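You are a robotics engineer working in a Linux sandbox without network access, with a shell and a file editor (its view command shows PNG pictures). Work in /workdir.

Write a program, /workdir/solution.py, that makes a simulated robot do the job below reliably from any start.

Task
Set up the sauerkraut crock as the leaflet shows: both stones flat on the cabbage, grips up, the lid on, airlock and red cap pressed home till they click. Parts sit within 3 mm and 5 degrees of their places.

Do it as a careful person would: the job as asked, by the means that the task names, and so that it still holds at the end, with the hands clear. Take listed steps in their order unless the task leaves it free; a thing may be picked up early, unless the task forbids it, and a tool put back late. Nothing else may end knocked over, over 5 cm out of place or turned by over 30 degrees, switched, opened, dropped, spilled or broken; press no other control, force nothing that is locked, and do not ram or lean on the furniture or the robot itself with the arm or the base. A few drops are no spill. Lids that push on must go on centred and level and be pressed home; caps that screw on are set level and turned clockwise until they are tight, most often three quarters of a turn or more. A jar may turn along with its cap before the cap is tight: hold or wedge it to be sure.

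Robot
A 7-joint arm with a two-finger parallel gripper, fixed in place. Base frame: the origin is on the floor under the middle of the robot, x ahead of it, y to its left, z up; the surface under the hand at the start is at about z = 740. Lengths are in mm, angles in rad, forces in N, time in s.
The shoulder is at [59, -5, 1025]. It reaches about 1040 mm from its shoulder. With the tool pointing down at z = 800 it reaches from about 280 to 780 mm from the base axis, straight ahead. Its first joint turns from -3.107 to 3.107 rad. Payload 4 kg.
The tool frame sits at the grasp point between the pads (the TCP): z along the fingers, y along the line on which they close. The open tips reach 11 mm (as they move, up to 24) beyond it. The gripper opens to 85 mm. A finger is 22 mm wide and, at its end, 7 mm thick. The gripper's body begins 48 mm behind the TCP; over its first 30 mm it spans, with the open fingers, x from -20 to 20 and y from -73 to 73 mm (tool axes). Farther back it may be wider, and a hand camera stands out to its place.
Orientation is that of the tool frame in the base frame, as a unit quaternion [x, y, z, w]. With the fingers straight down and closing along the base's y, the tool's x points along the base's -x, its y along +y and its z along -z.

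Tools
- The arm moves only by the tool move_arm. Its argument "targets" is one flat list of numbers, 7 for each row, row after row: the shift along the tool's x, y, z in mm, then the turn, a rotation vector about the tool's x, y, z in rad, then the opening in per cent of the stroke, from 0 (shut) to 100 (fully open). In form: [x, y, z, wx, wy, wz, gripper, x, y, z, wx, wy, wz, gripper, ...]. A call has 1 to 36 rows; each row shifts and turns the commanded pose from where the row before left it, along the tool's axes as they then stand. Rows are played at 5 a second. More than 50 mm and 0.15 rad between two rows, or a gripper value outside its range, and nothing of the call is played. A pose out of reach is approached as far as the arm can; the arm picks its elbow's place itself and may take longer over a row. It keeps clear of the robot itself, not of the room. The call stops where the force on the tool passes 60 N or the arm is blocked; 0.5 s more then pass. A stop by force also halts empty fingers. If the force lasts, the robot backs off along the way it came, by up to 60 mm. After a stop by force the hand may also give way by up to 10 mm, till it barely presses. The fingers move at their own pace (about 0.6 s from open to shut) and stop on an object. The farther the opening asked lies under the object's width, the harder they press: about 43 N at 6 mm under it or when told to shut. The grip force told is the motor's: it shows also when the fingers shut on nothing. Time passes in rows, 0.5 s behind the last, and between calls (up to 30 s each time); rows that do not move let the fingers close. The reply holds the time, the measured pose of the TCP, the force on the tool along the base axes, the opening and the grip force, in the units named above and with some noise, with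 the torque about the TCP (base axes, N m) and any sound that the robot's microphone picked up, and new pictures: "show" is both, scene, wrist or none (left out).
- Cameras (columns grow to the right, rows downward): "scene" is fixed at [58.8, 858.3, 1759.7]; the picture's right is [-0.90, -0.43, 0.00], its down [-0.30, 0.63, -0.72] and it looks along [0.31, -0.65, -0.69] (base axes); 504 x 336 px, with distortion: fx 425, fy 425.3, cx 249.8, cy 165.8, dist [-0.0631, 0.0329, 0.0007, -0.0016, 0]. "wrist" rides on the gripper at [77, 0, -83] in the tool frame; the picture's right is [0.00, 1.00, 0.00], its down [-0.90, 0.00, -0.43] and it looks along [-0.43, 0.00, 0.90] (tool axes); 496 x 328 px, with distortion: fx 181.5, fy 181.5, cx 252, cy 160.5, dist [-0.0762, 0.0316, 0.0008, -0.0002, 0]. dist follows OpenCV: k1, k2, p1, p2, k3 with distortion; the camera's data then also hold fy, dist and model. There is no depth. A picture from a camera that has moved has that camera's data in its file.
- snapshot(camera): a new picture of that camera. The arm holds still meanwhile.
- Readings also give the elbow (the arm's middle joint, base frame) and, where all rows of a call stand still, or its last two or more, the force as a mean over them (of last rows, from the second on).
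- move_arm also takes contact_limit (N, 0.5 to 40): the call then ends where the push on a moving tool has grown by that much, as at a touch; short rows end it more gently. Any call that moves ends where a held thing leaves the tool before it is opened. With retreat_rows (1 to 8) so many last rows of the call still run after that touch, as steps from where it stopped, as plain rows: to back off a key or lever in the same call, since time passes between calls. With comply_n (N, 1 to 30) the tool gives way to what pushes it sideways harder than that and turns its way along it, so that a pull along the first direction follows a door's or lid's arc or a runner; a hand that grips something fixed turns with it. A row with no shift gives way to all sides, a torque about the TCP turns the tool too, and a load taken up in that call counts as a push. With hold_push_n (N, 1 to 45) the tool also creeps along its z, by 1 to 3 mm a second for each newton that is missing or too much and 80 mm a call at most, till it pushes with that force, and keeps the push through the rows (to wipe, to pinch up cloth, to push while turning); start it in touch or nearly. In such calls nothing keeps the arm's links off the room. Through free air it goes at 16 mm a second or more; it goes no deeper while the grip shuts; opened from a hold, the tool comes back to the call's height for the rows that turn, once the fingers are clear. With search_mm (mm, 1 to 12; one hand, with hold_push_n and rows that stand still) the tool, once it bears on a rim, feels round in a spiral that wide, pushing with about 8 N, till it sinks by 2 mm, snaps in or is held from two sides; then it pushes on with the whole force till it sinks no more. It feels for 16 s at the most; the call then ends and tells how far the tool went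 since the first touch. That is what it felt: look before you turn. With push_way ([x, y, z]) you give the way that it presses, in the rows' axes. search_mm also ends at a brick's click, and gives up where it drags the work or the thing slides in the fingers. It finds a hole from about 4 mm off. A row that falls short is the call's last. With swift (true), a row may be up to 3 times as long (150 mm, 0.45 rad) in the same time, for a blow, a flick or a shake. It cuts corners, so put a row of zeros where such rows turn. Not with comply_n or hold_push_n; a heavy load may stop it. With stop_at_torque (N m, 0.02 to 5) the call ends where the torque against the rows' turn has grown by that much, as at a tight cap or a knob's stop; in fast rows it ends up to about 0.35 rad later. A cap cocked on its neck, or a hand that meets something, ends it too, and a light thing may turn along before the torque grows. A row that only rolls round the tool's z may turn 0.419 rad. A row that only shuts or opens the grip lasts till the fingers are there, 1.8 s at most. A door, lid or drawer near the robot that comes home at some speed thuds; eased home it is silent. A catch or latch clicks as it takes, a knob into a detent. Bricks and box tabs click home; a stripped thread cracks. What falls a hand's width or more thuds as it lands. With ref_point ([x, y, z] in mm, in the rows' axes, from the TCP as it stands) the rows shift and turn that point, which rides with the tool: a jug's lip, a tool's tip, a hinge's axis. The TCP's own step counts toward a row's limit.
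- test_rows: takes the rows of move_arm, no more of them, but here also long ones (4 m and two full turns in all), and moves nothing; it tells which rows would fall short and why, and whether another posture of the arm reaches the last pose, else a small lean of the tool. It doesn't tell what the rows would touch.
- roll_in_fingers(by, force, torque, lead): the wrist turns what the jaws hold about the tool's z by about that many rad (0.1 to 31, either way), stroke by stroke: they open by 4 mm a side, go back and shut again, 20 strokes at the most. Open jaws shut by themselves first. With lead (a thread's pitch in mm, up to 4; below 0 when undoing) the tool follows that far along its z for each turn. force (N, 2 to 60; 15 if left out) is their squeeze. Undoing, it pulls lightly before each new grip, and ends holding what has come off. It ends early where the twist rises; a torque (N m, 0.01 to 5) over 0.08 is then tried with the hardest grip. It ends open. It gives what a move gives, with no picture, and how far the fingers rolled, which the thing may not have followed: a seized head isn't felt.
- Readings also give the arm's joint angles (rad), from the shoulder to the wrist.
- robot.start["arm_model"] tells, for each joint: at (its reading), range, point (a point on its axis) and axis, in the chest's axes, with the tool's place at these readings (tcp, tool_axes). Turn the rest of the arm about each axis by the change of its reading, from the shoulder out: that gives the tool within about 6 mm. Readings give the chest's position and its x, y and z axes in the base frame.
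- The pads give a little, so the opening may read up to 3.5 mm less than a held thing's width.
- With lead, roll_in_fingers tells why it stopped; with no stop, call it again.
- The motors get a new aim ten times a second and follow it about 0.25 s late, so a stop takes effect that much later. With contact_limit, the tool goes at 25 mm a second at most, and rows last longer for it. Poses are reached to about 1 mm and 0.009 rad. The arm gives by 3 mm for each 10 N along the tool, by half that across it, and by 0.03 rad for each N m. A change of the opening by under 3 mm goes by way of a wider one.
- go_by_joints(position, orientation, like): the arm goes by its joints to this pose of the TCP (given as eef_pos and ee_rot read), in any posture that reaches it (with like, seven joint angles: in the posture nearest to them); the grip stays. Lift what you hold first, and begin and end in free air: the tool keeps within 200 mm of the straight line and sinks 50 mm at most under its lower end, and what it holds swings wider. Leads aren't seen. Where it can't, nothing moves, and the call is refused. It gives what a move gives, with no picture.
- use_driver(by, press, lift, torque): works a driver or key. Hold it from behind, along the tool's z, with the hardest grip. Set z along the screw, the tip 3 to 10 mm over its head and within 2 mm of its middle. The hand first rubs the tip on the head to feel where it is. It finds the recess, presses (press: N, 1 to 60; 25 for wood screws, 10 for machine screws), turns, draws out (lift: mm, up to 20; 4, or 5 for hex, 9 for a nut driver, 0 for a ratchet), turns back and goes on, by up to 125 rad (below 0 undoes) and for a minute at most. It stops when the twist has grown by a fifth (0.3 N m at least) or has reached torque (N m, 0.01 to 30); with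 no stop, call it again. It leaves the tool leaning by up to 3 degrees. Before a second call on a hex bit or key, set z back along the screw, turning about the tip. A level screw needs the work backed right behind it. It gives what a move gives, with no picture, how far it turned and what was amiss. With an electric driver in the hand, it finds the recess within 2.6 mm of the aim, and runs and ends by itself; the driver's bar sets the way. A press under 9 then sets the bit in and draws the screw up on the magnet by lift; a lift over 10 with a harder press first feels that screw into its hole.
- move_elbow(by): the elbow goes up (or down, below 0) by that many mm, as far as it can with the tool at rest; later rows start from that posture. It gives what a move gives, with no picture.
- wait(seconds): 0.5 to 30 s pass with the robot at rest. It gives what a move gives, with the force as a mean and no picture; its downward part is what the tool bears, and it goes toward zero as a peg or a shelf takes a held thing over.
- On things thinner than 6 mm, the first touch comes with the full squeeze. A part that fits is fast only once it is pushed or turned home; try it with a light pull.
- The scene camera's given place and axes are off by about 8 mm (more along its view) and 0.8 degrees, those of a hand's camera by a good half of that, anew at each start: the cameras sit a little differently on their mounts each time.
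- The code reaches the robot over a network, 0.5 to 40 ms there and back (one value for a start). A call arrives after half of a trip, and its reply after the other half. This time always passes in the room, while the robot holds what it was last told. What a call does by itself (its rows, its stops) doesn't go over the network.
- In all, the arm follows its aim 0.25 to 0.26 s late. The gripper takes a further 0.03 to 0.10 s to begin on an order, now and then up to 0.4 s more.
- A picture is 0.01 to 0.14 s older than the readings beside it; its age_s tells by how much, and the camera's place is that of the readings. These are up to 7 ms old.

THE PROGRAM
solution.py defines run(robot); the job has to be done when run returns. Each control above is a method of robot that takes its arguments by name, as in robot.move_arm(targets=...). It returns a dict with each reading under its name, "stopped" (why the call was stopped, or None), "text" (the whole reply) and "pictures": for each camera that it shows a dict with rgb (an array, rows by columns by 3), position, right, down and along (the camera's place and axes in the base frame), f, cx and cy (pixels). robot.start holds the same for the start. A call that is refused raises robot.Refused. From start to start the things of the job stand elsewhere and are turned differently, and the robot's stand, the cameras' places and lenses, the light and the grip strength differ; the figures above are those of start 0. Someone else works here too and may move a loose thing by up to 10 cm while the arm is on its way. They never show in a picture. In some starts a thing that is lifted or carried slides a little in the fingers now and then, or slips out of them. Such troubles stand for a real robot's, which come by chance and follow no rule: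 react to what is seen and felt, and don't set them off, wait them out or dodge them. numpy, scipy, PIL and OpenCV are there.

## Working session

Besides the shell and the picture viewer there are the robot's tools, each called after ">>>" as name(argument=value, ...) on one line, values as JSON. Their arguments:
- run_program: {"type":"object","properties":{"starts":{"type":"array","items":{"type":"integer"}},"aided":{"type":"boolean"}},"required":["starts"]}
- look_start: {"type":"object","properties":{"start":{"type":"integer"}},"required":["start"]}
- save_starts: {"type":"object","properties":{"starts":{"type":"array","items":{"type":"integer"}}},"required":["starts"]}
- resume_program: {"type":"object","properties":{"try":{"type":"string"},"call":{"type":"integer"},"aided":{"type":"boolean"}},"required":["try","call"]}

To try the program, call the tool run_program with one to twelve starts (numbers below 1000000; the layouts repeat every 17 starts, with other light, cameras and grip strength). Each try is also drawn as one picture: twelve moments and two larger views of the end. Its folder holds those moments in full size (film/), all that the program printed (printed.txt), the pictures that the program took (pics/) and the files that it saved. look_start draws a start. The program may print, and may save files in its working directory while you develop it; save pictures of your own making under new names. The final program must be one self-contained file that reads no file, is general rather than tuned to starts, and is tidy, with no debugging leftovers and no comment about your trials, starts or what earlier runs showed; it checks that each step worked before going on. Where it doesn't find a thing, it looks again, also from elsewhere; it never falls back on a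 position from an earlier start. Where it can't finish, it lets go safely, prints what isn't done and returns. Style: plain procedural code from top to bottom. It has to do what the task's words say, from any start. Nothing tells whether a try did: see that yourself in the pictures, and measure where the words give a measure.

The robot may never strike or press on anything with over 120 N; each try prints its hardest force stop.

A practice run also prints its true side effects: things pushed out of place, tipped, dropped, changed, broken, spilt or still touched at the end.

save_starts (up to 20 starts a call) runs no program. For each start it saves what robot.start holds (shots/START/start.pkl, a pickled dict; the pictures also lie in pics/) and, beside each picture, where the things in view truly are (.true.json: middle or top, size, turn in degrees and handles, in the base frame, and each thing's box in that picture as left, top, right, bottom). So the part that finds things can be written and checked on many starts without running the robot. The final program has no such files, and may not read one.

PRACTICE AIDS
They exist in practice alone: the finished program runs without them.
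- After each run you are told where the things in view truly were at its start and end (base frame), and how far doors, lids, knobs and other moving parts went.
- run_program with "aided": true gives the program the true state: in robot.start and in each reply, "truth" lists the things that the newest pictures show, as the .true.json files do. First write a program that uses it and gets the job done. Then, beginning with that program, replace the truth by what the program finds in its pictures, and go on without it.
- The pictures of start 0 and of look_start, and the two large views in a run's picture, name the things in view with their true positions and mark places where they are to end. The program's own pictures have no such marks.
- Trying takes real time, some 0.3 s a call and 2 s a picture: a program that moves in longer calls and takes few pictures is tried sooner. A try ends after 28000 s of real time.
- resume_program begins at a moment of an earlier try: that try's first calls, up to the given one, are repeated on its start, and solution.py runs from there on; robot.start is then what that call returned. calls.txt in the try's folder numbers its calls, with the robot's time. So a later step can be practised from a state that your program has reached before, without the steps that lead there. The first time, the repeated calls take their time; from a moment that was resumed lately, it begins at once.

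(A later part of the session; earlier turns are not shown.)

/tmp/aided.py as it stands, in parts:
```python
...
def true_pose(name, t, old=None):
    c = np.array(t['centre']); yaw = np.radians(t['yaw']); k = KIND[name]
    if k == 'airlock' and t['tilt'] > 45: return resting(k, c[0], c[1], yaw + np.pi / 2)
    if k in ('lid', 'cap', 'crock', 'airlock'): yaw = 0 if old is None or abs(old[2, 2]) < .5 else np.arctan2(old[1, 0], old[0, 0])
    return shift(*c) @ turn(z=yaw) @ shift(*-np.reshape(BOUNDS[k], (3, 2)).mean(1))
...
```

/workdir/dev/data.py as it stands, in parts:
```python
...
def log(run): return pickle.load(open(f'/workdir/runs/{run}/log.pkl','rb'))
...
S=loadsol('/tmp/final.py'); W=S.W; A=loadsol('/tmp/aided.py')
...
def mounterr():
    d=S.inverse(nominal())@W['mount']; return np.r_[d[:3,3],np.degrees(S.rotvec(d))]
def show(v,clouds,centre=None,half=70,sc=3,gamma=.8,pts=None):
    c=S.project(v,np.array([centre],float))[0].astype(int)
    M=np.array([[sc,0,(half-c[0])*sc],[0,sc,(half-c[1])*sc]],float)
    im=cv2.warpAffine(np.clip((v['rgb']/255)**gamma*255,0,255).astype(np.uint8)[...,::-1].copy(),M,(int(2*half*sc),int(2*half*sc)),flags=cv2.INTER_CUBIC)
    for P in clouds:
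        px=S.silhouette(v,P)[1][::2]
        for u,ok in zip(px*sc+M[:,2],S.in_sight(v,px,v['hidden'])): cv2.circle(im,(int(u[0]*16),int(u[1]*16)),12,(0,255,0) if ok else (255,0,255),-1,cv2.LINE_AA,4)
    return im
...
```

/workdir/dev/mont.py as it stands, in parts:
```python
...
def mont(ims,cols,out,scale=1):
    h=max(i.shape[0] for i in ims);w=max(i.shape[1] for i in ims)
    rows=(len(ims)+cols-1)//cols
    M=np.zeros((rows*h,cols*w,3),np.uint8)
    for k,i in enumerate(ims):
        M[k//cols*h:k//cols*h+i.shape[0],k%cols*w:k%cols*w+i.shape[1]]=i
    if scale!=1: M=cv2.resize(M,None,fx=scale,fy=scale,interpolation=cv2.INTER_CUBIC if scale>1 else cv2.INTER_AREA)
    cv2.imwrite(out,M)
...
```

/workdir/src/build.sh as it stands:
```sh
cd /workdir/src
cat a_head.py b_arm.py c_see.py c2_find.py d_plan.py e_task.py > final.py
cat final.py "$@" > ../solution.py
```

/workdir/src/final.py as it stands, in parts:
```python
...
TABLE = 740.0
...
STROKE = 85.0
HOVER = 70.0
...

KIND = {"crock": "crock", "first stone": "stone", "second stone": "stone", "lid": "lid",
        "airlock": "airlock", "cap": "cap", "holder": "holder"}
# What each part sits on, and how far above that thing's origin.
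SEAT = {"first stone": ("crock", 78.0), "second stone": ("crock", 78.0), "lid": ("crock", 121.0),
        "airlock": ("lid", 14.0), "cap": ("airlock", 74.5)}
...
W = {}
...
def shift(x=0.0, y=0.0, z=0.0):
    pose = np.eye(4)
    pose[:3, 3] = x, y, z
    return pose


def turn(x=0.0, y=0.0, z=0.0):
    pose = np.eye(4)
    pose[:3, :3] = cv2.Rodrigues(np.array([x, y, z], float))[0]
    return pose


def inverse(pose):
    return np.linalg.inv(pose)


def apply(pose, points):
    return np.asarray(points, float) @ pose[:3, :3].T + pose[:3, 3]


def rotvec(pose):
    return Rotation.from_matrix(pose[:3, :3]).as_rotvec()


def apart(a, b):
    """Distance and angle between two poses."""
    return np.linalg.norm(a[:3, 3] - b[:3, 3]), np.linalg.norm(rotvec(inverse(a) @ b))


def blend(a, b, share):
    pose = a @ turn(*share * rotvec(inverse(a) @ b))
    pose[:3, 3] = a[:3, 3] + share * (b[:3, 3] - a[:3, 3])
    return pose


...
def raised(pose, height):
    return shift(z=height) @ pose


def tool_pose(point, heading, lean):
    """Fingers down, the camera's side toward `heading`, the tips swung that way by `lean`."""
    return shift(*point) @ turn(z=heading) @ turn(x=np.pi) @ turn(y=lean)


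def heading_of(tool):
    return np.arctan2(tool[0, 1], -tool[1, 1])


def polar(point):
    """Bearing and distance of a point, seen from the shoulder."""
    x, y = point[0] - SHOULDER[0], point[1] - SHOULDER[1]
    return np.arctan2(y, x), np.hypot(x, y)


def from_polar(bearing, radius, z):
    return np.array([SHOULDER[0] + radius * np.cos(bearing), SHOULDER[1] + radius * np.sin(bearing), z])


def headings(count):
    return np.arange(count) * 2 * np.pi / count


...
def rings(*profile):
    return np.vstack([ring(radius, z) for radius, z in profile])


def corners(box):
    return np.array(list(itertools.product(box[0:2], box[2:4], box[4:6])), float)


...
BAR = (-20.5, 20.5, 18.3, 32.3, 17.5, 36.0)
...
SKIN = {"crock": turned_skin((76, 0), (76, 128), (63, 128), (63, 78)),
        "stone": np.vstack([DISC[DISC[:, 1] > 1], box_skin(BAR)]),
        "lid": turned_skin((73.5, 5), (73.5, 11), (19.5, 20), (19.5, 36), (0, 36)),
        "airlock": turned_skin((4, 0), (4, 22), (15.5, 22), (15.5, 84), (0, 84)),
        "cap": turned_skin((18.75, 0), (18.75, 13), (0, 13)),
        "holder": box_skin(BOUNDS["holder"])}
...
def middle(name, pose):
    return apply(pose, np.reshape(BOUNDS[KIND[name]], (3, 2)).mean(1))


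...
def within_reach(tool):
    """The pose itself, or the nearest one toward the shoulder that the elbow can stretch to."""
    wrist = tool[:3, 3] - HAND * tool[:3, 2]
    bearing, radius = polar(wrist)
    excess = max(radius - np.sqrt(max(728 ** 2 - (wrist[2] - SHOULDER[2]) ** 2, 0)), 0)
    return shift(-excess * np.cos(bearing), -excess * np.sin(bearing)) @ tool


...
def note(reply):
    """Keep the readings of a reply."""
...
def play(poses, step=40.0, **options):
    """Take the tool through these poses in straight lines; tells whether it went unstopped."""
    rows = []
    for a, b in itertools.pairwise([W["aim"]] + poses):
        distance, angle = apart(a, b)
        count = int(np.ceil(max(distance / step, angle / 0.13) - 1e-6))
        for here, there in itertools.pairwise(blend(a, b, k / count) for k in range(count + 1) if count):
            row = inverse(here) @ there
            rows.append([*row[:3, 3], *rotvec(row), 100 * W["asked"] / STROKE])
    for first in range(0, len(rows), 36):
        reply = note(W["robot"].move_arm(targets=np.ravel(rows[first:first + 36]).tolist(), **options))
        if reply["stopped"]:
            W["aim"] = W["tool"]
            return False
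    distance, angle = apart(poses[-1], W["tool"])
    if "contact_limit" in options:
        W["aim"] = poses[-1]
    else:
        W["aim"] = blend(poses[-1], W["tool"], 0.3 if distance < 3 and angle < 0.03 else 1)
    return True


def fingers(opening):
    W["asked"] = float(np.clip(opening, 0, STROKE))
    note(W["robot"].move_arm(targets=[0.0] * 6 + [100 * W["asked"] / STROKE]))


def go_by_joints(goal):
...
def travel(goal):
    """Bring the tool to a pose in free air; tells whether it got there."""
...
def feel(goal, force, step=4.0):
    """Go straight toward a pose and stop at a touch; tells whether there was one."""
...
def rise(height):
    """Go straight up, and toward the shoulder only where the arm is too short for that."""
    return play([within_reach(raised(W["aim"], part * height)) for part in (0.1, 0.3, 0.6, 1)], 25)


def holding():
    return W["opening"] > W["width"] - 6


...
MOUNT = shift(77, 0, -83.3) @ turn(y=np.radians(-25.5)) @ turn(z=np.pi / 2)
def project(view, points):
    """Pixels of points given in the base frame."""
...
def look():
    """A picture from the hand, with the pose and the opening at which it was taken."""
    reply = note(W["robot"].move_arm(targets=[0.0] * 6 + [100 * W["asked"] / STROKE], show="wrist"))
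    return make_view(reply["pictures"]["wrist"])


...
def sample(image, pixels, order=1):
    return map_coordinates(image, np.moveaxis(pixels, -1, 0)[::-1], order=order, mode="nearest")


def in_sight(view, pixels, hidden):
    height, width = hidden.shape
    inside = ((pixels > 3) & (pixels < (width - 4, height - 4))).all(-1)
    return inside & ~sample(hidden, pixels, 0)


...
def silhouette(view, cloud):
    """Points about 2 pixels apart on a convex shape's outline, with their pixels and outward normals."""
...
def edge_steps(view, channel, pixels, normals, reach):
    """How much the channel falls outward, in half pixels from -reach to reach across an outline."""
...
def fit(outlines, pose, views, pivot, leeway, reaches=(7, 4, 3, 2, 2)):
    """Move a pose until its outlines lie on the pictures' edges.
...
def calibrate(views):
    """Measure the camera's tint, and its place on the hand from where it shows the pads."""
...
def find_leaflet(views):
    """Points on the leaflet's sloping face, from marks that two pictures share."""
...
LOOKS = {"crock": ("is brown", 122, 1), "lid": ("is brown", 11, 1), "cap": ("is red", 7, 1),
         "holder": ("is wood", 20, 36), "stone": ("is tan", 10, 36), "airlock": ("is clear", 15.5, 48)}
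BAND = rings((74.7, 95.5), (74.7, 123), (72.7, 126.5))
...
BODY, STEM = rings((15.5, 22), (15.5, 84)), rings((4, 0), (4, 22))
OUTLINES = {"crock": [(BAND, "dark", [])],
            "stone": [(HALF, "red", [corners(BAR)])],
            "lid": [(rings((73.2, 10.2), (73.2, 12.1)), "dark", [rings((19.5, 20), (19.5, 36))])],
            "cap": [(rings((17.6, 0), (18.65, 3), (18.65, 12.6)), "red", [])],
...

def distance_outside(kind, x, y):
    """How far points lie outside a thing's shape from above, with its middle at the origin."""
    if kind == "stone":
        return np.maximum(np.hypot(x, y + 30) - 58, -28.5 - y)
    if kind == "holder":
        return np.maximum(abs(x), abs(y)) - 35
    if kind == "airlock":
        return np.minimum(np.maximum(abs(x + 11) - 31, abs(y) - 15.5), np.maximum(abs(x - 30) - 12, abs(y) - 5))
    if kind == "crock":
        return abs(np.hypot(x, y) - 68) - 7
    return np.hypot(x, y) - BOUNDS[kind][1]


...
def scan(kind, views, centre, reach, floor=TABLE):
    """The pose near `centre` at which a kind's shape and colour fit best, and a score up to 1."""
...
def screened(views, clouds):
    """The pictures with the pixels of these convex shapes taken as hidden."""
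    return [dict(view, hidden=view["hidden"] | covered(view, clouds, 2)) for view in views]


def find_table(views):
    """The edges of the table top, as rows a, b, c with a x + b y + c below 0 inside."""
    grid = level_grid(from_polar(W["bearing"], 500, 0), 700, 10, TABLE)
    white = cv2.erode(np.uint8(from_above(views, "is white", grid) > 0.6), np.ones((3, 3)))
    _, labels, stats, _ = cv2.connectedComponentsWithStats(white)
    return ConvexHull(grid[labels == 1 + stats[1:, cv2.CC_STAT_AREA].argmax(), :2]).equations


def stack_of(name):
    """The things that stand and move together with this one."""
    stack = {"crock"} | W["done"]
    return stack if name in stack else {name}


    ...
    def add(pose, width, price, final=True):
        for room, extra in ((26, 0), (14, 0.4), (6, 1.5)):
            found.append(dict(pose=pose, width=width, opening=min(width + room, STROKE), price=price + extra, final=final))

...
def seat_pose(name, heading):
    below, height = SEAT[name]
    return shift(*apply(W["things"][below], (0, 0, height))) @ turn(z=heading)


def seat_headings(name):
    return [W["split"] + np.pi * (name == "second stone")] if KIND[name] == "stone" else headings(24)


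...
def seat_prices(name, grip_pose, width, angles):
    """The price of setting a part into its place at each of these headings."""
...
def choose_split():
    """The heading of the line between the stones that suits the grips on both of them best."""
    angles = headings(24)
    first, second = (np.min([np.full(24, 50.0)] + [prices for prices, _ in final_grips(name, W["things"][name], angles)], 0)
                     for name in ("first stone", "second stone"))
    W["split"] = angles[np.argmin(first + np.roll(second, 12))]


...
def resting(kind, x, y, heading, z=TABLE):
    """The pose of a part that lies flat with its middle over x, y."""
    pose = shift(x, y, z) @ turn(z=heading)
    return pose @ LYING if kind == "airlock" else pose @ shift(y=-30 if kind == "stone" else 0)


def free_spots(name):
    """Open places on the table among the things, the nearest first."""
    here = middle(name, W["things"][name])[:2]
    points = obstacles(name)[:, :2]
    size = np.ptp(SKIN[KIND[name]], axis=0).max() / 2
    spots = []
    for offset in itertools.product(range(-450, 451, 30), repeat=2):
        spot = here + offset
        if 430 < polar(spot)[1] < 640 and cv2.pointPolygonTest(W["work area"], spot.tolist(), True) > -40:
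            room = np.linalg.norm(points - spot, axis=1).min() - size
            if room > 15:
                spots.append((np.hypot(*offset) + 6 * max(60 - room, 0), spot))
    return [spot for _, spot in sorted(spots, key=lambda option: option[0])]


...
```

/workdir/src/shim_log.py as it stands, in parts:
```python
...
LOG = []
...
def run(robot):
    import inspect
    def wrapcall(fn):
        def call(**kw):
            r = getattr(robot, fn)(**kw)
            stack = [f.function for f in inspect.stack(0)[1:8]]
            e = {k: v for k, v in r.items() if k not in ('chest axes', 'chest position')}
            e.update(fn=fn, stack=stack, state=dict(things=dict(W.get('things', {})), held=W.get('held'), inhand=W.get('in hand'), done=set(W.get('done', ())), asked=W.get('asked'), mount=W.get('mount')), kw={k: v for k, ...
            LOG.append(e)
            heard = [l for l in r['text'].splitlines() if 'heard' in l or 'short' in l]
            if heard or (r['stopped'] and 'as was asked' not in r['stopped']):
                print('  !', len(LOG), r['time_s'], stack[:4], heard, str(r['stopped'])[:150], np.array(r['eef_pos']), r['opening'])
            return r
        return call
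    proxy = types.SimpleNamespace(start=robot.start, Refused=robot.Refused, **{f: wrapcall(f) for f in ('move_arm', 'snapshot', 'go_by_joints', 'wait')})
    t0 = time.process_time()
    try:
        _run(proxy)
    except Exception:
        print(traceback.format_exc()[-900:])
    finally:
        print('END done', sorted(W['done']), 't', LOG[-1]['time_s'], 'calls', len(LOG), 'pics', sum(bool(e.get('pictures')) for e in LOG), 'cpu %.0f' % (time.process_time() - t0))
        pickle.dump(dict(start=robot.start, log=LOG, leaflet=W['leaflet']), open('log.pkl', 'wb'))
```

```bash
cd /workdir; python - <<'E'
p='/workdir/src/c2_find.py'; s=open(p).read()
a=s.index('def stack_of(')
s=s[:a]+'''def stacked():
    """The crock and the parts that rest in or on it."""
    return {name for name, pose in W["things"].items()
            if name == "crock" or (pose[2, 3] > TABLE + 45 and name != W["held"])}


def without_others(name, views):
    """The pictures with what stands apart from this thing taken as hidden, and the held part too."""
    together = stacked() if name in stacked() | {"crock"} else {name}
    clouds = [apply(pose, SKIN[KIND[other]]) for other, pose in W["things"].items()
              if other not in together and other != W["held"] and (name not in stacked() or other == "holder")]
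    if len(W["leaflet"]) and together == {name} != {"crock"}:
        clouds.append(W["leaflet"])
    views = screened(views, clouds)
    if W["held"]:
        views = [screened([view], [apply(view["tool"] @ W["in hand"], SKIN[KIND[W["held"]]])])[0] for view in views]
    return views


def stem_contrast(pose, views):
    """How much the place of the airlock's stem stands out from the table on both its sides."""
    total = 0.0
    for view in views:
        pixels = np.array([project(view, apply(pose, [(0, y, z) for z in range(2, 13)])) for y in (-8, -2, 2, 8)])
        if in_sight(view, pixels, view["hidden"]).all():
            total -= np.dot((-1, 1, 1, -1), sample(view["red"], pixels).clip(-0.06, 0.02).mean(1))
    return total


def detect(name, views, centre, reach):
    """The pose of a thing on the table, or of the lid on the crock; None where it isn't seen."""
    kind, views = KIND[name], without_others(name, views)
    floor, outlines = TABLE, OUTLINES[kind]
    if name == "lid" and name in stacked():
        floor += SEAT["lid"][1]
        outlines = [(RIM, "dark", [BAND - (0, 0, SEAT["lid"][1]), BODY + (0, 0, SEAT["airlock"][1])])]
    score, pose = scan(kind, views, centre, reach, floor)
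    W["dbg"] = (score, 0)
    if score < 0.2:
        return None
    leeway = (5, 5, 0, 0, 0, 0.1 if LOOKS[kind][2] > 1 else 0)
    pose, share = fit(outlines, pose, views, shift(*middle(name, pose)), leeway, (4, 3, 2, 2))
    W["dbg"] = (score, share)
    if kind == "airlock":
        pose = max(pose, pose @ shift(z=106) @ turn(x=np.pi), key=lambda option: stem_contrast(option, views))
    return pose if share > 0.25 else None


def find_things(views, names):
    """Look for these things anywhere on the table."""
    for name in names:
        pose = detect(name, views, from_polar(W["bearing"], 520, 0), 520)
        if pose is not None:
            W["things"][name] = pose
        if name == "crock" and not len(W["leaflet"]):
            W["leaflet"] = find_leaflet(without_others("lid", views))


def follow(name, views, reach):
    """Find a thing again near where it was. Where the crock has been moved, all that it bears has too."""
    old = W["things"][name]
    pose = detect(name, views, middle(name, old), reach)
    if pose is None:
        return False
    step = shift(*(pose - old)[:3, 3])
    if name in stacked():
        moved = apart(old, pose)[0] > 4
        for other in stacked() - {name}:
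            if moved or name == "crock" or other in ("airlock", "cap"):
                W["things"][other] = step @ W["things"][other]
        W["crock moved"] |= moved
    W["things"][name] = step @ old if LOOKS[KIND[name]][2] == 1 else pose
    return True


def turn_of_stones(view):
    """Turn the stones in the crock to the heading at which their bright grips show."""
    stones = [name for name in stacked() if KIND[name] == "stone"]
    crock = W["things"]["crock"]
    scores = []
    for angle in headings(120):
        score = 0.0
        for name in stones:
            _, pixels, normals = silhouette(view, apply(crock @ turn(z=angle) @ inverse(crock) @ W["things"][name], BAR_TOP))
            steps = edge_steps(view, "light", pixels, normals, 1).max(1).clip(-0.1, 0.1)
            score += (steps * in_sight(view, pixels, view["hidden"])).mean()
        scores.append(score)
    for name in stones:
        W["things"][name] = crock @ turn(z=headings(120)[np.argmax(scores)]) @ inverse(crock) @ W["things"][name]


def relocate(name, views, reach=130):
    """Measure a thing again, on the table or on the crock; tells whether it is there."""
    base = name if name not in stacked() else "lid" if "lid" in stacked() else "crock"
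    if not follow(base, views, reach):
        return False
    if name in (base, "crock"):
        return True
    views = without_others(name, views)
    if KIND[name] == "stone" and W["crock moved"]:
        turn_of_stones(views[0])
    outlines, leeway = SEATED[KIND[name]]
    old = W["things"][name]
    pose, share = fit(outlines, old, views, shift(*middle(name, old)), leeway, (4, 3, 2, 2))
    W["dbg"] = (0, share)
    if share > 0.4:
        W["things"][name], W["crock moved"] = pose, False
    return share > 0.4


def check_hand(view):
    """Measure how the held part sits between the fingers, where it may have slid or swung."""
    kind = KIND[W["held"]]
    outlines = [(cloud, "any" if kind == "stone" else channel, screens) for cloud, channel, screens in OUTLINES[kind]]
    pose, share = fit(outlines, view["tool"] @ W["in hand"], [view], view["tool"], (2, 0, 2, 0, 0.04, 0))
    W["dbg"] = (pose, share)
'''
s=s.replace('''OUTLINES = {''','''RIM = rings((73.2, 10.2), (73.2, 12.1))
BAR_TOP = corners(BAR)[1::2]
OUTLINES = {''').replace('''"lid": [(rings((73.2, 10.2), (73.2, 12.1)), "dark"''','''"lid": [(RIM, "dark"''')
s=s.replace('''

def distance_outside''','''# The outlines by which parts are measured in their places, and how far they may be off there.
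SEATED = {"stone": ([(BAR_TOP, "light", [])], (3, 3, 0, 0, 0, 0.08)),
          "airlock": ([(BODY, "cool", [])], (1, 1, 0.5, 0, 0, 0)),
          "cap": (OUTLINES["cap"], (2, 2, 2, 0, 0, 0))}


def distance_outside''',1)
open(p,'w').write(s)

p='/workdir/src/b_arm.py'; s=open(p).read()
s=s.replace('''    distance, angle = apart(poses[-1], W["tool"])
    if "contact_limit" in options:
        W["aim"] = poses[-1]
    else:
        W["aim"] = blend(poses[-1], W["tool"], 0.3 if distance < 3 and angle < 0.03 else 1)
    return True
''','''    W["aim"] = poses[-1]
    if "contact_limit" not in options:
        if apart(poses[-1], W["tool"])[0] > 1.5:
            note(W["robot"].wait(seconds=0.7))
        distance, angle = apart(poses[-1], W["tool"])
        W["aim"] = blend(poses[-1], W["tool"], 0.3 if distance < 3 and angle < 0.03 else 1)
    return True
''')
open(p,'w').write(s)

p='/workdir/src/d_plan.py'; s=open(p).read()
s=s.replace('''        if 430 < polar(spot)[1] < 640 and cv2.pointPolygonTest(W["work area"], spot.tolist(), True) > -40:''','''        inside = max((edges @ (*spot, 1)).max() + margin for edges, margin in ((W["work area"], -40), (W["table"], 100)))
        if 430 < polar(spot)[1] < 640 and inside < 0:''')
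open(p,'w').write(s)
E
cat > src/e_task.py <<'E'


# ---------------------------------------------------------------- looking round

def overlook(bearing, radius, lean=0.5, z=1060):
    """A list with a picture down on the table from this place; empty where the hand can't go there."""
    return [look()] if travel(within_reach(tool_pose(from_polar(bearing, radius, z), bearing, lean))) else []


def look_round(bearing, z=1060):
    stations = ((0, 450, 0.5), (0.55, 450, 0.5), (0.35, 620, 0.75), (0, 620, 0.75), (-0.35, 620, 0.75), (-0.55, 450, 0.5))
    return [view for side, radius, lean in stations for view in overlook(bearing + side, radius, lean, z)]


def survey():
    """Look over the table where the scene camera points, and find everything."""
    scene = W["robot"].start["pictures"]["scene"]
    aim = scene["position"] + scene["along"] * (TABLE - scene["position"][2]) / scene["along"][2]
    W["bearing"] = polar(aim)[0]
    fingers(STROKE)
    rise(max(1090 - W["aim"][2, 3], 1))
    go_by_joints(tool_pose(from_polar(W["bearing"], 480, 1090), W["bearing"], 0.3))
    views = []
    for side in (0, 0.45, -0.45):
        views += look_round(W["bearing"] + side)
        calibrate(views)
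        W["table"] = find_table(views)
        find_things(views, [name for name in KIND if name not in W["things"]])
        if len(W["things"]) == len(KIND):
            break
    W["work area"] = ConvexHull([middle(name, pose)[:2] for name, pose in W["things"].items()]).equations


def search(name):
    """Look for a thing that isn't where it was: from above it, from its sides, then everywhere."""
    bearing, radius = polar(middle(name, W["things"][name]))
    for side, back in ((0, 70), (0.25, 140), (-0.25, 140)):
        views = overlook(bearing + side, np.clip(radius - back, 380, 640))
        if views and relocate(name, views, 160):
            return True
    return relocate(name, look_round(W["bearing"]), 700)


# ---------------------------------------------------------------- picking up

def approach(name):
    """Put the open fingers round a part, following it if it gets moved. Returns the grip or None."""
    for _ in range(7):
        grip = choose_grip(name)
        if grip is None:
            return None
        W["things"][name] = grip["like"]
        W["width"] = grip["width"]
        fingers(grip["opening"])
        if not travel(raised(grip["like"] @ grip["pose"], HOVER)):
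            return None
        if not relocate(name, [look()]):
            if not search(name):
                return None
            continue
        distance, angle = apart(W["things"][name] @ grip["pose"], grip["like"] @ grip["pose"])
        if distance > 12 or angle > 0.15:
            continue
        tool = W["things"][name] @ grip["pose"]
        play([raised(tool, HOVER - 15)])
        feel(tool, 5)
        if abs(W["tool"][2, 3] - tool[2, 3]) < 3 and relocate(name, [look()], 10):
            distance, angle = apart(W["things"][name] @ grip["pose"], W["tool"])
            if distance < 3.5 and angle < 0.1:
                return grip
        rise(HOVER)
        if not relocate(name, [look()]) and not search(name):
            return None
    return None


def pick(name):
    """Take a part and lift it. Returns the grip, or None where the hand is still empty."""
    grip = approach(name)
    if grip is None:
        return None
    slack = inverse(W["tool"]) @ W["things"][name] @ grip["pose"]
    W["in hand"] = shift(slack[0, 3], 0, slack[2, 3]) @ turn(y=rotvec(slack)[1]) @ inverse(grip["pose"])
    fingers(0)
    if abs(W["opening"] - grip["width"]) < 4:
        W["held"] = name
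        W["done"].discard(name)
        check_hand(look())
        rise(HOVER)
        if holding():
            return grip
    let_go(grip["opening"])
    return None


def let_go(opening):
    """Open the fingers and lift them clear."""
    if W["held"] and holding():
        W["things"][W["held"]] = W["tool"] @ W["in hand"]
    W["held"] = None
    fingers(opening)
    rise(HOVER)


def lay_down(pose):
    """Put the held part on the table at this pose."""
    tool = pose @ inverse(W["in hand"])
    if travel(raised(tool, 45)):
        check_hand(look())
        tool = pose @ inverse(W["in hand"])
        play([raised(tool, 20)])
        feel(raised(tool, -5), 3, 2)
    let_go(W["width"] + 20)


# ---------------------------------------------------------------- putting in place

def seat_tool(name, heading):
    return seat_pose(name, heading) @ inverse(W["in hand"])


def line_up(name):
    """Hover with the held part, measuring it and its seat. Returns the tool pose that seats it."""
    below = SEAT[name][0]
    back, height = {"stone": (35, 80), "lid": (65, 60), "airlock": (0, 45), "cap": (35, 35)}[KIND[name]]
    for _ in range(5):
        angles = seat_headings(name)
        heading = angles[np.argmin(seat_prices(name, inverse(W["in hand"]), W["width"], angles))]
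        goal = seat_tool(name, heading)
        way = heading_of(goal)
        if not travel(within_reach(shift(-back * np.cos(way), -back * np.sin(way), height) @ goal)) or not holding():
            return None
        view = look()
        check_hand(view)
        if not relocate(below, [view]):
            if not search(below):
                return None
            continue
        if name == "second stone" and W["crock moved"]:
            if not search("first stone"):
                return None
            continue
        distance, angle = apart(goal, seat_tool(name, heading))
        if distance < 8 and angle < 0.08:
            return seat_tool(name, heading)
    return None


def press(goal, force):
    """Push the held part down, then take the load off again."""
    feel(raised(goal, -force), force, 1)
    play([raised(W["aim"], W["tool"][2, 3] - W["aim"][2, 3])])


def insert(name):
    """Lower the held part into its place and press it home; tells whether it got there."""
    entry, force, step, slack = {"stone": (58, 4, 3, 2.5), "lid": (22, 5, 2, 2.5),
                                 "airlock": (28, 3, 1.2, 6), "cap": (16, 2.5, 0.8, 4)}[KIND[name]]
    for ahead, aside in ((0, 0), (0, 0), (2, 0), (-2, 0), (0, 2), (0, -2), (4, 0), (-4, 0)):
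        goal = line_up(name)
        if goal is None:
            return False
        goal = shift(*apply(turn(z=heading_of(goal)), (ahead, aside, 0))) @ goal
        play([within_reach(raised(goal, W["aim"][2, 3] - goal[2, 3])), raised(goal, entry)], 15)
        clicks = W["clicks"]
        feel(raised(goal, -5), force, step)
        print(name[:3], "stop", (W["tool"] - goal)[:3, 3], W["force"])
        if not holding():
            return False
        if W["tool"][2, 3] - goal[2, 3] < slack:
            if name == "lid":
                press(goal, 10)
            if name not in ("airlock", "cap"):
                return True
            for push in (12, 20, 30):
                press(goal, push)
                if W["clicks"] > clicks:
                    return True
        rise(entry)
    return False


def in_place(name):
    """Look at a part that was just let go; tells whether it sits where it belongs."""
    if not relocate(name, [look()]) and not search(name):
        return False
    pose = W["things"][name]
    if name == "first stone":
        W["split"] = np.arctan2(pose[1, 0], pose[0, 0])
    distance, angle = apart(pose, seat_pose(name, seat_headings(name)[0]))
    print(name[:3], "off %.1f %.2f" % (distance, angle))
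    return distance < 2.7 and (angle < 0.06 or KIND[name] != "stone") or name not in ("first stone", "second stone")


def set_in_place(name):
    """Get one part into its place, starting over wherever a step fails."""
    for _ in range(6):
        grip = pick(name)
        if grip and "detour" in grip:
            lay_down(grip["detour"])
        elif grip:
            seated = insert(name)
            if seated or not holding():
                let_go(W["width"] + (11 if KIND[name] == "stone" else 26))
            else:
                spot = free_spots(name)[0]
                lay_down(resting(KIND[name], *spot, polar(spot)[0]))
            if seated and in_place(name):
                W["done"].add(name)
                return True
    return False


def run(robot):
    W.update({"robot": robot, "things": {}, "leaflet": np.zeros((0, 3)), "held": None, "done": set(),
              "clicks": 0, "asked": STROKE, "tint": np.ones(3), "mount": MOUNT, "crock moved": False})
    note(robot.start)
    W["aim"] = W["tool"]
    survey()
    choose_split()
    for name in SEAT:
        if not set_in_place(name):
            print("Not done:", name)
            break
    overlook(W["bearing"], 480)
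E
python - <<'E'
p='/workdir/src/a_head.py'; s=open(p).read()
s=s.replace('''KIND = {"crock": "crock", "first stone": "stone", "second stone": "stone", "lid": "lid",
        "airlock": "airlock", "cap": "cap", "holder": "holder"}''','''KIND = {"crock": "crock", "lid": "lid", "cap": "cap", "holder": "holder",
        "first stone": "stone", "second stone": "stone", "airlock": "airlock"}''')
open(p,'w').write(s)
E
cat > src/shim_check.py <<'E'

# compares what the program sees with the truth (aided runs); the program does not use the truth
TRUE = {"crock": "stoneware crock", "stone": "weighting stone", "lid": "crock lid", "airlock": "airlock", "cap": "red airlock cap", "holder": "airlock holder"}
def off_truth(name, pose):
    c = middle(name, pose)
    P = [t for e in LOG[-1:] for t in e.get('truth') or [] if t['name'] == TRUE[KIND[name]]]
    if not P: return None, None
    t = min(P, key=lambda t: np.linalg.norm(t['centre'] - c))
    return c - t['centre'], t
_relocate = relocate
def relocate(name, views, reach=130):
    old = W['things'][name]; ok = _relocate(name, views, reach)
    d, t = off_truth(name, W['things'][name]); moved = np.linalg.norm(middle(name, old) - middle(name, W['things'][name]))
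    if not ok or moved > 8 or (d is not None and np.linalg.norm(d) > 2.5):
        print('  see', len(LOG), name, ok, 'moved %.0f' % moved, 'err', d, 'dbg %.2f %.2f' % W['dbg'])
    return ok
_check = check_hand
def check_hand(view):
    r = _check(view); name = W['held']
    d, t = off_truth(name, W['tool'] @ W['in hand'])
    if d is not None and np.linalg.norm(d) > 1.8: print('  hand', len(LOG), name, W['tool'][:3, :3].T @ d, 'tilt', t['tilt'])
    return r
_choose = choose_grip
def choose_grip(name):
    g = _choose(name)
    if not g: print(name, 'NO GRIP')
    return g
E
sed -i "s/state=dict(things=dict(W.get('things', {})),/state=dict(things=dict(W.get('things', {})), tint=W.get('tint'), split=W.get('split'), moved=W.get('crock moved'),/; s/leaflet=W\['leaflet'\])/leaflet=W['leaflet'], table=W.get('table'))/; s/if heard or (r\['stopped'\]/if (heard and 'snap' not in heard[0]) or (r['stopped']/" src/shim_log.py
sh src/build.sh shim_log.py shim_check.py; python -c "
import ast;ast.parse(open('/workdir/solution.py').read())"; python -m pyflakes src/final.py 2>&1 | head
```

```text
python3.13: No module named pyflakes
```

>>> run_program(starts=[26,27], aided=true)

```text
start 26: the program ran to its end; ended at 405 s after 196 calls; force stops 0; side effects: none; picture: runs/018_start26/film.png
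truly, at the start (base frame, mm): stoneware crock middle [584.0, -77.0, 804.0], turned 100.0 degrees; weighting stone middle [754.0, 100.0, 758.0], turned -31.0 degrees; weighting stone middle [756.0, -200.0, 758.0], turned 56.0 degrees; crock lid middle [764.0, 322.0, 758.0], turned -22.0 degrees; airlock middle [505.0, 308.0, 756.0], turned -179.0 degrees; red airlock cap middle [586.0, -221.0, 746.0], turned -61.0 degrees
truly, at the end (base frame, mm): stoneware crock middle [584.0, -77.0, 804.0], turned 100.0 degrees; crock lid middle [582.0, -77.0, 879.0], turned -81.0 degrees; airlock middle [582.0, -77.0, 917.0], turned 171.0 degrees; red airlock cap middle [582.0, -77.0, 956.0], turned -31.0 degrees
fir stop [-0.3 -0.5  0.1] [ 0.2 -0.1 -0.9]
fir off 1.9 0.00
  see 37 second stone True moved 3 err [-1.5 -2.9  0. ] dbg 0.85 0.67
  see 40 second stone True moved 0 err [-1.8 -2.5  0. ] dbg 0.54 0.56
sec stop [ 0.6  0.7 15.5] [-0.1 -0.5 -2.3]
  hand 51 second stone [-0.7  0.3 -1.8] tilt 9
sec stop [ 1.1 -0.3 15.2] [ 0.   1.1 -2. ]
  hand 56 second stone [-1.   0.2 -2. ] tilt 9
sec stop [-0.  -0.1 15.7] [ 0.7 -0.4 -1.6]
sec stop [0.4 0.4 5.4] [-0.2  0.4 -2.3]
  hand 66 second stone [-0.9 -0.4 -2.1] tilt 8
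sec stop [0.2 0.2 7.7] [ 0.1  0.  -1.5]
  hand 72 second stone [ 0.9  0.  -5.3] tilt 4
sec stop [0.9 0.2 6.6] [ 1.2  0.2 -2. ]
  hand 77 second stone [ 1.7 -0.2 -4.8] tilt 2
sec stop [ 2.   0.  21.9] [ 0.8  0.6 -1.6]
  hand 82 second stone [ 1.6 -0.1 -4.9] tilt 2
sec stop [ 1.1 -0.1  5.9] [ 0.1 -0.4 -2.4]
  hand 88 second stone [  4.4  -0.6 -14.5] tilt 4
  see 95 second stone True moved 16 err [0.3 0.2 0. ] dbg 0.92 0.97
sec stop [0.3 0.5 0.4] [ 0.   0.  -2.3]
sec off 2.7 0.01
  see 114 second stone True moved 3 err [-0.6  4.5  0.4] dbg 0.00 0.74
  see 117 second stone True moved 1 err [-0.6  5.4  0.4] dbg 0.00 0.52
  hand 119 second stone [-5.2  0.9 -0.5] tilt 0
  hand 122 second stone [-4.8  0.8 -0.5] tilt 0
sec stop [ 1.   0.2 47.4] [ 1.2 -1.4 -3. ]
  hand 127 second stone [-5.4  0.3 -0.6] tilt 0
sec stop [ 0.1 -0.3  0.8] [-0.1 -0.2 -1.7]
  see 132 second stone True moved 2 err [-0.6  6.3  0.8] dbg 0.00 0.58
sec off 1.2 0.05
lid stop [0.1 0.3 0.1] [-0.5 -0.2 -1.9]
lid off 0.4 0.52
air stop [-0.7 -0.1  0.4] [-0.1  0.1 -1.4]
air off 1.5 1.83
  hand 184 cap [ 1.  -0.3  7.8] tilt 2
cap stop [-0.2 -0.1 -5.9] [ 1.8 -0.3  0.9]
  see 193 cap True moved 5 err [-2.3  0.4 -5.4] dbg 0.00 0.91
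cap off 7.0 0.26
END done ['airlock', 'cap', 'first stone', 'lid', 'second stone'] t 404.6 calls 196 pics 51 cpu 21

start 27: the program ran to its end; ended at 431 s after 192 calls; force stops 0; side effects: none; picture: runs/018_start27/film.png
truly, at the start (base frame, mm): stoneware crock middle [608.0, 65.0, 804.0], turned 87.0 degrees; weighting stone middle [482.0, 240.0, 758.0], turned -165.0 degrees; weighting stone middle [693.0, -189.0, 758.0], turned 14.0 degrees; crock lid middle [676.0, 251.0, 758.0], turned 11.0 degrees; airlock middle [505.0, 527.0, 756.0], turned -83.0 degrees; red airlock cap middle [521.0, -82.0, 746.0], turned -76.0 degrees
truly, at the end (base frame, mm): stoneware crock middle [608.0, 65.0, 804.0], turned 87.0 degrees; weighting stone middle [609.0, 48.0, 836.0], turned 179.0 degrees; weighting stone middle [693.0, -189.0, 758.0], turned 14.0 degrees; crock lid middle [676.0, 251.0, 758.0], turned 11.0 degrees; airlock middle [505.0, 527.0, 756.0], turned -83.0 degrees; red airlock cap middle [521.0, -82.0, 746.0], turned -76.0 degrees
.2 -0.3  8.7] [ 0.2  0.2 -2.1]
  hand 54 first stone [-0.5  0.7 -8.7] tilt 0
fir stop [ 0.5 -0.   8.8] [-0.4  0.4 -2.1]
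  hand 59 first stone [-0.5  0.9 -8.5] tilt 0
fir stop [0.  0.4 8.5] [-0.1 -0.4 -3. ]
  hand 64 first stone [-0.6  0.7 -8.3] tilt 0
fir stop [ 0.7 -0.7 55.4] [ 0.6  0.  -1.9]
  see 72 first stone False moved 1 err [ -7.3 -11.3 113.9] dbg 0.00 0.00
  see 74 first stone False moved 1 err [ -6.3 -11.1 113.9] dbg 0.00 0.37
  see 76 first stone False moved 1 err [ -7.6 -11.4 113.9] dbg 0.00 0.00
  see 78 first stone False moved 2 err [ -6.9 -13.7 113.9] dbg 0.00 0.38
  see 91 first stone False moved 1 err [ -6.7 -12.4 113.9] dbg 0.00 0.27
  see 94 first stone False moved 52 err [-15.8  39.  113.9] dbg 0.00 0.25
  see 96 first stone True moved 53 err [  8.4  -7.9 113.9] dbg 0.00 0.47
  see 99 first stone False moved 2 err [  6.8  -8.9 113.9] dbg 0.00 0.23
  see 101 first stone False moved 2 err [  7.7  -6.9 113.9] dbg 0.00 0.37
  see 103 first stone False moved 1 err [  6.9  -7.3 113.9] dbg 0.00 0.00
  see 105 first stone False moved 2 err [  7.2  -9.3 113.9] dbg 0.00 0.23
  see 118 first stone False moved 1 err [  7.6  -8.1 113.9] dbg 0.00 0.27
  see 121 first stone False moved 1 err [  6.9  -8.4 113.9] dbg 0.00 0.27
  see 123 first stone True moved 2 err [  9.3  -8.6 113.9] dbg 0.00 0.41
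  see 126 first stone False moved 1 err [  8.4  -9.7 113.9] dbg 0.00 0.23
  see 128 first stone False moved 2 err [  9.5  -8.4 113.9] dbg 0.00 0.33
  see 130 first stone False moved 1 err [  8.5  -8.6 113.9] dbg 0.00 0.00
  see 132 first stone False moved 2 err [  8.9 -10.9 113.9] dbg 0.00 0.34
  see 146 first stone False moved 1 err [  9.   -9.6 113.9] dbg 0.00 0.23
  see 150 first stone False moved 1 err [  8.1  -9.9 113.9] dbg 0.00 0.25
  see 152 first stone False moved 2 err [  9.3  -8.1 113.9] dbg 0.00 0.35
  see 154 first stone False moved 1 err [  8.4  -8.2 113.9] dbg 0.00 0.00
  see 156 first stone False moved 2 err [  9.  -10.1 113.9] dbg 0.00 0.30
  see 168 first stone False moved 0 err [  9.2 -10.2 113.9] dbg 0.00 0.23
  see 171 first stone False moved 1 err [  8.6 -10.1 113.9] dbg 0.00 0.29
  see 173 first stone False moved 2 err [  9.1  -8.1 113.9] dbg 0.00 0.29
  see 175 first stone False moved 1 err [  8.5  -8.4 113.9] dbg 0.00 0.00
  see 177 first stone False moved 2 err [  8.4 -10.8 113.9] dbg 0.00 0.25
  see 190 first stone False moved 1 err [  9.1 -10.  113.9] dbg 0.00 0.22
Not done: first stone
END done [] t 430.9 calls 192 pics 72 cpu 21
```

```bash
cd /workdir/dev; cat > hand.py <<'E'
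# held part's true place in the tool frame, call by call
import os; os.environ['NOBUILD']='1'
from data import *
from scipy.spatial.transform import Rotation as R
run=sys.argv[1]; a,b=int(sys.argv[2]),int(sys.argv[3])
for i,e in enumerate(log(run)['log'],1):
    if not a<=i<=b: continue
    n=e['state']['held'] or (sys.argv[4] if len(sys.argv)>4 else None); M=R.from_quat(e['ee_rot']).as_matrix(); out=''
    if n:
        P=[t for t in e['truth'] if t['name']==A.TRUE[S.KIND[n]]]
        if P:
            t=min(P,key=lambda t:np.linalg.norm(np.array(t['centre'])-e['eef_pos'])); out='%s tilt %s yaw %s'%(M.T@(np.array(t['centre'])-e['eef_pos']),t['tilt'],t['yaw'])
    print(i,e['time_s'],'/'.join(e['stack'][:2]),'z %.1f op %.1f F'%(e['eef_pos'][2],e['opening']),np.array(e['wrist_force']),out,'PIC'*bool(e.get('pictures')))
E
python hand.py 018_start26 178 188 cap; python hand.py 018_start26 40 49 'second stone';  python hand.py 018_start27 22 36 'first stone'; python hand.py 018_start27 64 71 'first stone'
```

```text
178 371.4 play/feel z 764.9 op 63.5 F [0.  0.2 0.7] [-0.2 -0.1 19. ] tilt 0 yaw -61.0 
179 372.1 look/approach z 764.9 op 63.5 F [0.7 0.6 0.3] [-0.2 -0.3 19. ] tilt 0 yaw -61.0 PIC
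180 373.1 fingers/pick z 764.9 op 37.6 F [ 0.1  0.4 -0.1] [-0.9  0.5 17.9] tilt 0 yaw -61.0 
181 373.8 look/pick z 764.9 op 37.6 F [ 0.7 -0.3 -0.1] [-0.9  0.5 17.9] tilt 0 yaw -61.0 PIC
182 375.4 play/rise z 835.1 op 37.6 F [ 0.1  0.  -0.6] [-1.1  0.2 11. ] tilt 2 yaw -61.0 
183 382.1 play/travel z 1009.8 op 37.6 F [0.5 1.2 0. ] [-1.2  0.2 10.7] tilt 2 yaw -31.0 
184 382.8 look/line_up z 1009.7 op 37.6 F [ 0.5 -0.3  0.6] [-1.1  0.3 10.6] tilt 2 yaw -31.0 PIC
185 384.5 play/insert z 991.4 op 37.6 F [-0.1  0.1  0.3] [-1.1 -0.1 11.3] tilt 2 yaw -31.0 
186 390.8 play/feel z 969.6 op 37.6 F [ 1.8 -0.3  0.9] [-1.6 -0.1 11.5] tilt 2 yaw -31.0 
187 392.8 play/feel z 967.9 op 37.6 F [0.5 0.2 7.6] [-0.8 -0.3 11.9] tilt 3 yaw -31.0 
188 393.5 play/press z 968.6 op 37.6 F [ 2.6 -0.4  1.2] [-1.3  0.1 11.5] tilt 2 yaw -31.0 
40 98.5 look/approach z 783.2 op 66.8 F [-0.3  0.   0.4] [-6.7 -3.2 24.3] tilt 0 yaw 56.0 PIC
41 100.1 fingers/pick z 784.2 op 42.8 F [-0.3 -0.5  2.9] [-7.2 -0.6 25.3] tilt 0 yaw 57.0 
42 100.8 look/pick z 784.2 op 42.8 F [ 0.2 -0.6  1.7] [-7.2 -0.6 25.3] tilt 0 yaw 57.0 PIC
43 103.2 play/rise z 854.1 op 42.8 F [-0.2 -0.7 -1.5] [-7.4 -0.5 25.1] tilt 0 yaw 57.0 
44 109.0 play/travel z 941.1 op 42.8 F [-0.4 -0.2 -1.6] [-7.1  0.2 25.2] tilt 1 yaw 85.0 
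45 110.2 play/travel z 940.5 op 42.8 F [-0.9 -0.4 -1.4] [-7.2  0.2 25.6] tilt 1 yaw 85.0 
46 111.0 look/line_up z 940.5 op 42.8 F [ 0.1  0.2 -2.4] [-7.2  0.2 25.6] tilt 1 yaw 85.0 PIC
47 112.6 play/insert z 918.0 op 42.8 F [-0.4 -0.7 -1.8] [-7.5 -0.4 25. ] tilt 1 yaw 85.0 
48 116.4 play/feel z 876.7 op 41.9 F [-0.1 -0.5 -2.3] [-5.8  0.4 26.1] tilt 9 yaw 89.0 
49 117.7 play/rise z 934.8 op 41.9 F [ 0.   0.1 -1.5] [-6.7 -0.3 26. ] tilt 9 yaw 89.0 
22 63.0 play/feel z 783.2 op 40.2 F [ 0.1  0.  -0.3] [ 0.3  3.9 25.2] tilt 0 yaw -165.0 
23 63.7 look/approach z 783.7 op 40.2 F [-0.1 -0.3 -0.5] [ 0.2  4.1 25.7] tilt 0 yaw -165.0 PIC
24 64.8 fingers/pick z 783.7 op 13.8 F [ 0.4 -0.4  0.5] [-0.   4.  25.7] tilt 0 yaw -165.0 
25 65.5 look/pick z 783.7 op 13.8 F [-1.  -1.3  1. ] [ 0.2  3.9 25.7] tilt 0 yaw -165.0 PIC
26 67.1 play/rise z 854.4 op 13.8 F [ 0.6 -0.1 -2.1] [ 0.7  3.6 25.4] tilt 0 yaw -165.0 
27 71.8 play/travel z 941.1 op 13.8 F [-0.2 -0.4 -3.2] [-0.1  4.4 29.1] tilt 0 yaw 180.0 
28 72.5 look/line_up z 941.8 op 13.8 F [ 0.1  0.9 -1.7] [ 0.2  4.2 28.8] tilt 0 yaw -180.0 PIC
29 74.2 play/insert z 919.1 op 13.8 F [-0.2  0.1 -1.7] [ 0.3  4.2 29.1] tilt 0 yaw -180.0 
30 78.5 play/feel z 870.0 op 13.8 F [-0.3  0.4 -0.3] [-0.   4.2 34. ] tilt 0 yaw -180.0 
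31 79.9 play/rise z 928.3 op 13.8 F [ 0.6 -0.3 -2.3] [ 0.3  3.8 34.3] tilt 0 yaw -180.0 
32 80.8 play/travel z 941.5 op 13.8 F [ 0.   0.  -2.2] [ 0.4  3.9 34.5] tilt 0 yaw -180.0 
33 81.6 look/line_up z 941.5 op 13.8 F [ 0.5 -0.1 -1.5] [-0.1  3.9 34.5] tilt 0 yaw -180.0 PIC
34 83.4 play/insert z 920.2 op 13.8 F [-0.8  0.4 -2.5] [ 0.   4.2 34.2] tilt 0 yaw 180.0 
35 87.9 play/feel z 870.2 op 13.8 F [ 0.3  0.1 -2. ] [ 0.6  3.9 34.2] tilt 0 yaw -180.0 
36 89.2 play/rise z 928.4 op 13.8 F [-0.2 -0.2 -2. ] [ 0.6  4.4 34.4] tilt 0 yaw -180.0 
64 137.4 look/line_up z 941.0 op 13.8 F [ 0.1 -1.  -2.7] [ 0.2  4.  34. ] tilt 0 yaw -180.0 PIC
65 139.1 play/insert z 918.9 op 13.8 F [ 0.3 -0.3 -1.1] [-0.1  4.5 33.9] tilt 0 yaw -180.0 
66 140.3 play/feel z 917.1 op 13.8 F [ 0.6  0.  -1.9] [-0.1  3.5 34.1] tilt 0 yaw -180.0 
67 141.6 play/rise z 975.6 op 13.8 F [ 0.4  0.9 -2.3] [ 0.1  4.  34.6] tilt 0 yaw -180.0 
68 142.8 fingers/let_go z 975.4 op 34.6 F [-0.8 -0.6  0.2] [  5.5  -7.1 139.4] tilt 0 yaw 179.0 
69 144.3 play/rise z 1045.6 op 34.6 F [0.1 0.1 0.2] [  5.5  -7.9 209.6] tilt 0 yaw 179.0 
70 145.4 fingers/approach z 1045.5 op 40.1 F [ 0.3  0.4 -0.2] [  5.4  -8.  209.5] tilt 0 yaw 179.0 
71 146.2 play/travel z 1045.6 op 40.1 F [-0.1 -0.4  0.1] [  6.2  -6.9 209.6] tilt 0 yaw 179.0 
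```

```bash
cd /workdir/dev; cat >> data.py <<'E'
def restore(L,i):
    """state as it was when call i (1-based) was made; returns the view"""
    e=L['log'][i-1]; st=e['state']; W.clear()
    W.update({'mount':st['mount'],'tint':st['tint'],'things':dict(st['things']),'held':st['held'],'in hand':st['inhand'],'done':set(st['done']),'leaflet':L['leaflet'],'table':L['table'],'split':st['split'],'crock moved':bool(st['moved']),'asked':st['asked']})
    return view(e) if e.get('pictures') else None
def truepose(e,n,near):
    P=[A.true_pose(n,t,near) for t in e['truth'] if t['name']==A.TRUE[S.KIND[n]]]
    return min(P,key=lambda p:np.linalg.norm(S.middle(n,p)-S.middle(n,near))) if P else None
E
cat > t4.py <<'E'
from data import *
L=log('018_start26'); ims=[]
for i,n in ((37,'second stone'),(40,'second stone'),(46,'second stone'),(111,'second stone'),(114,'second stone'),(117,'second stone'),(184,'cap'),(193,'cap')):
    v=restore(L,i)
    if v is None: print(i,'nopic',[j for j in range(i-4,i+4) if L['log'][j-1].get('pictures')]); continue
    p=W['things'][n] if not W['held'] else v['tool']@W['in hand']; t=truepose(v['e'],n,p)
    cl=[S.HALF,S.BAR_TOP] if n!='cap' else [S.OUTLINES['cap'][0][0]]
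    cl=[S.apply(t,c) for c in cl]+([S.apply(truepose(v['e'],'airlock',W['things']['airlock']),S.BODY)] if n=='cap' else [])
    ims.append(show(v,cl,S.middle(n,t),half=80,sc=3))
print(mounterr())
mont(ims,4,'/workdir/viz/a.png')
E
python t4.py
```

```text
[-2.1 -1.6 -1.1  0.   0.   0.2]
```

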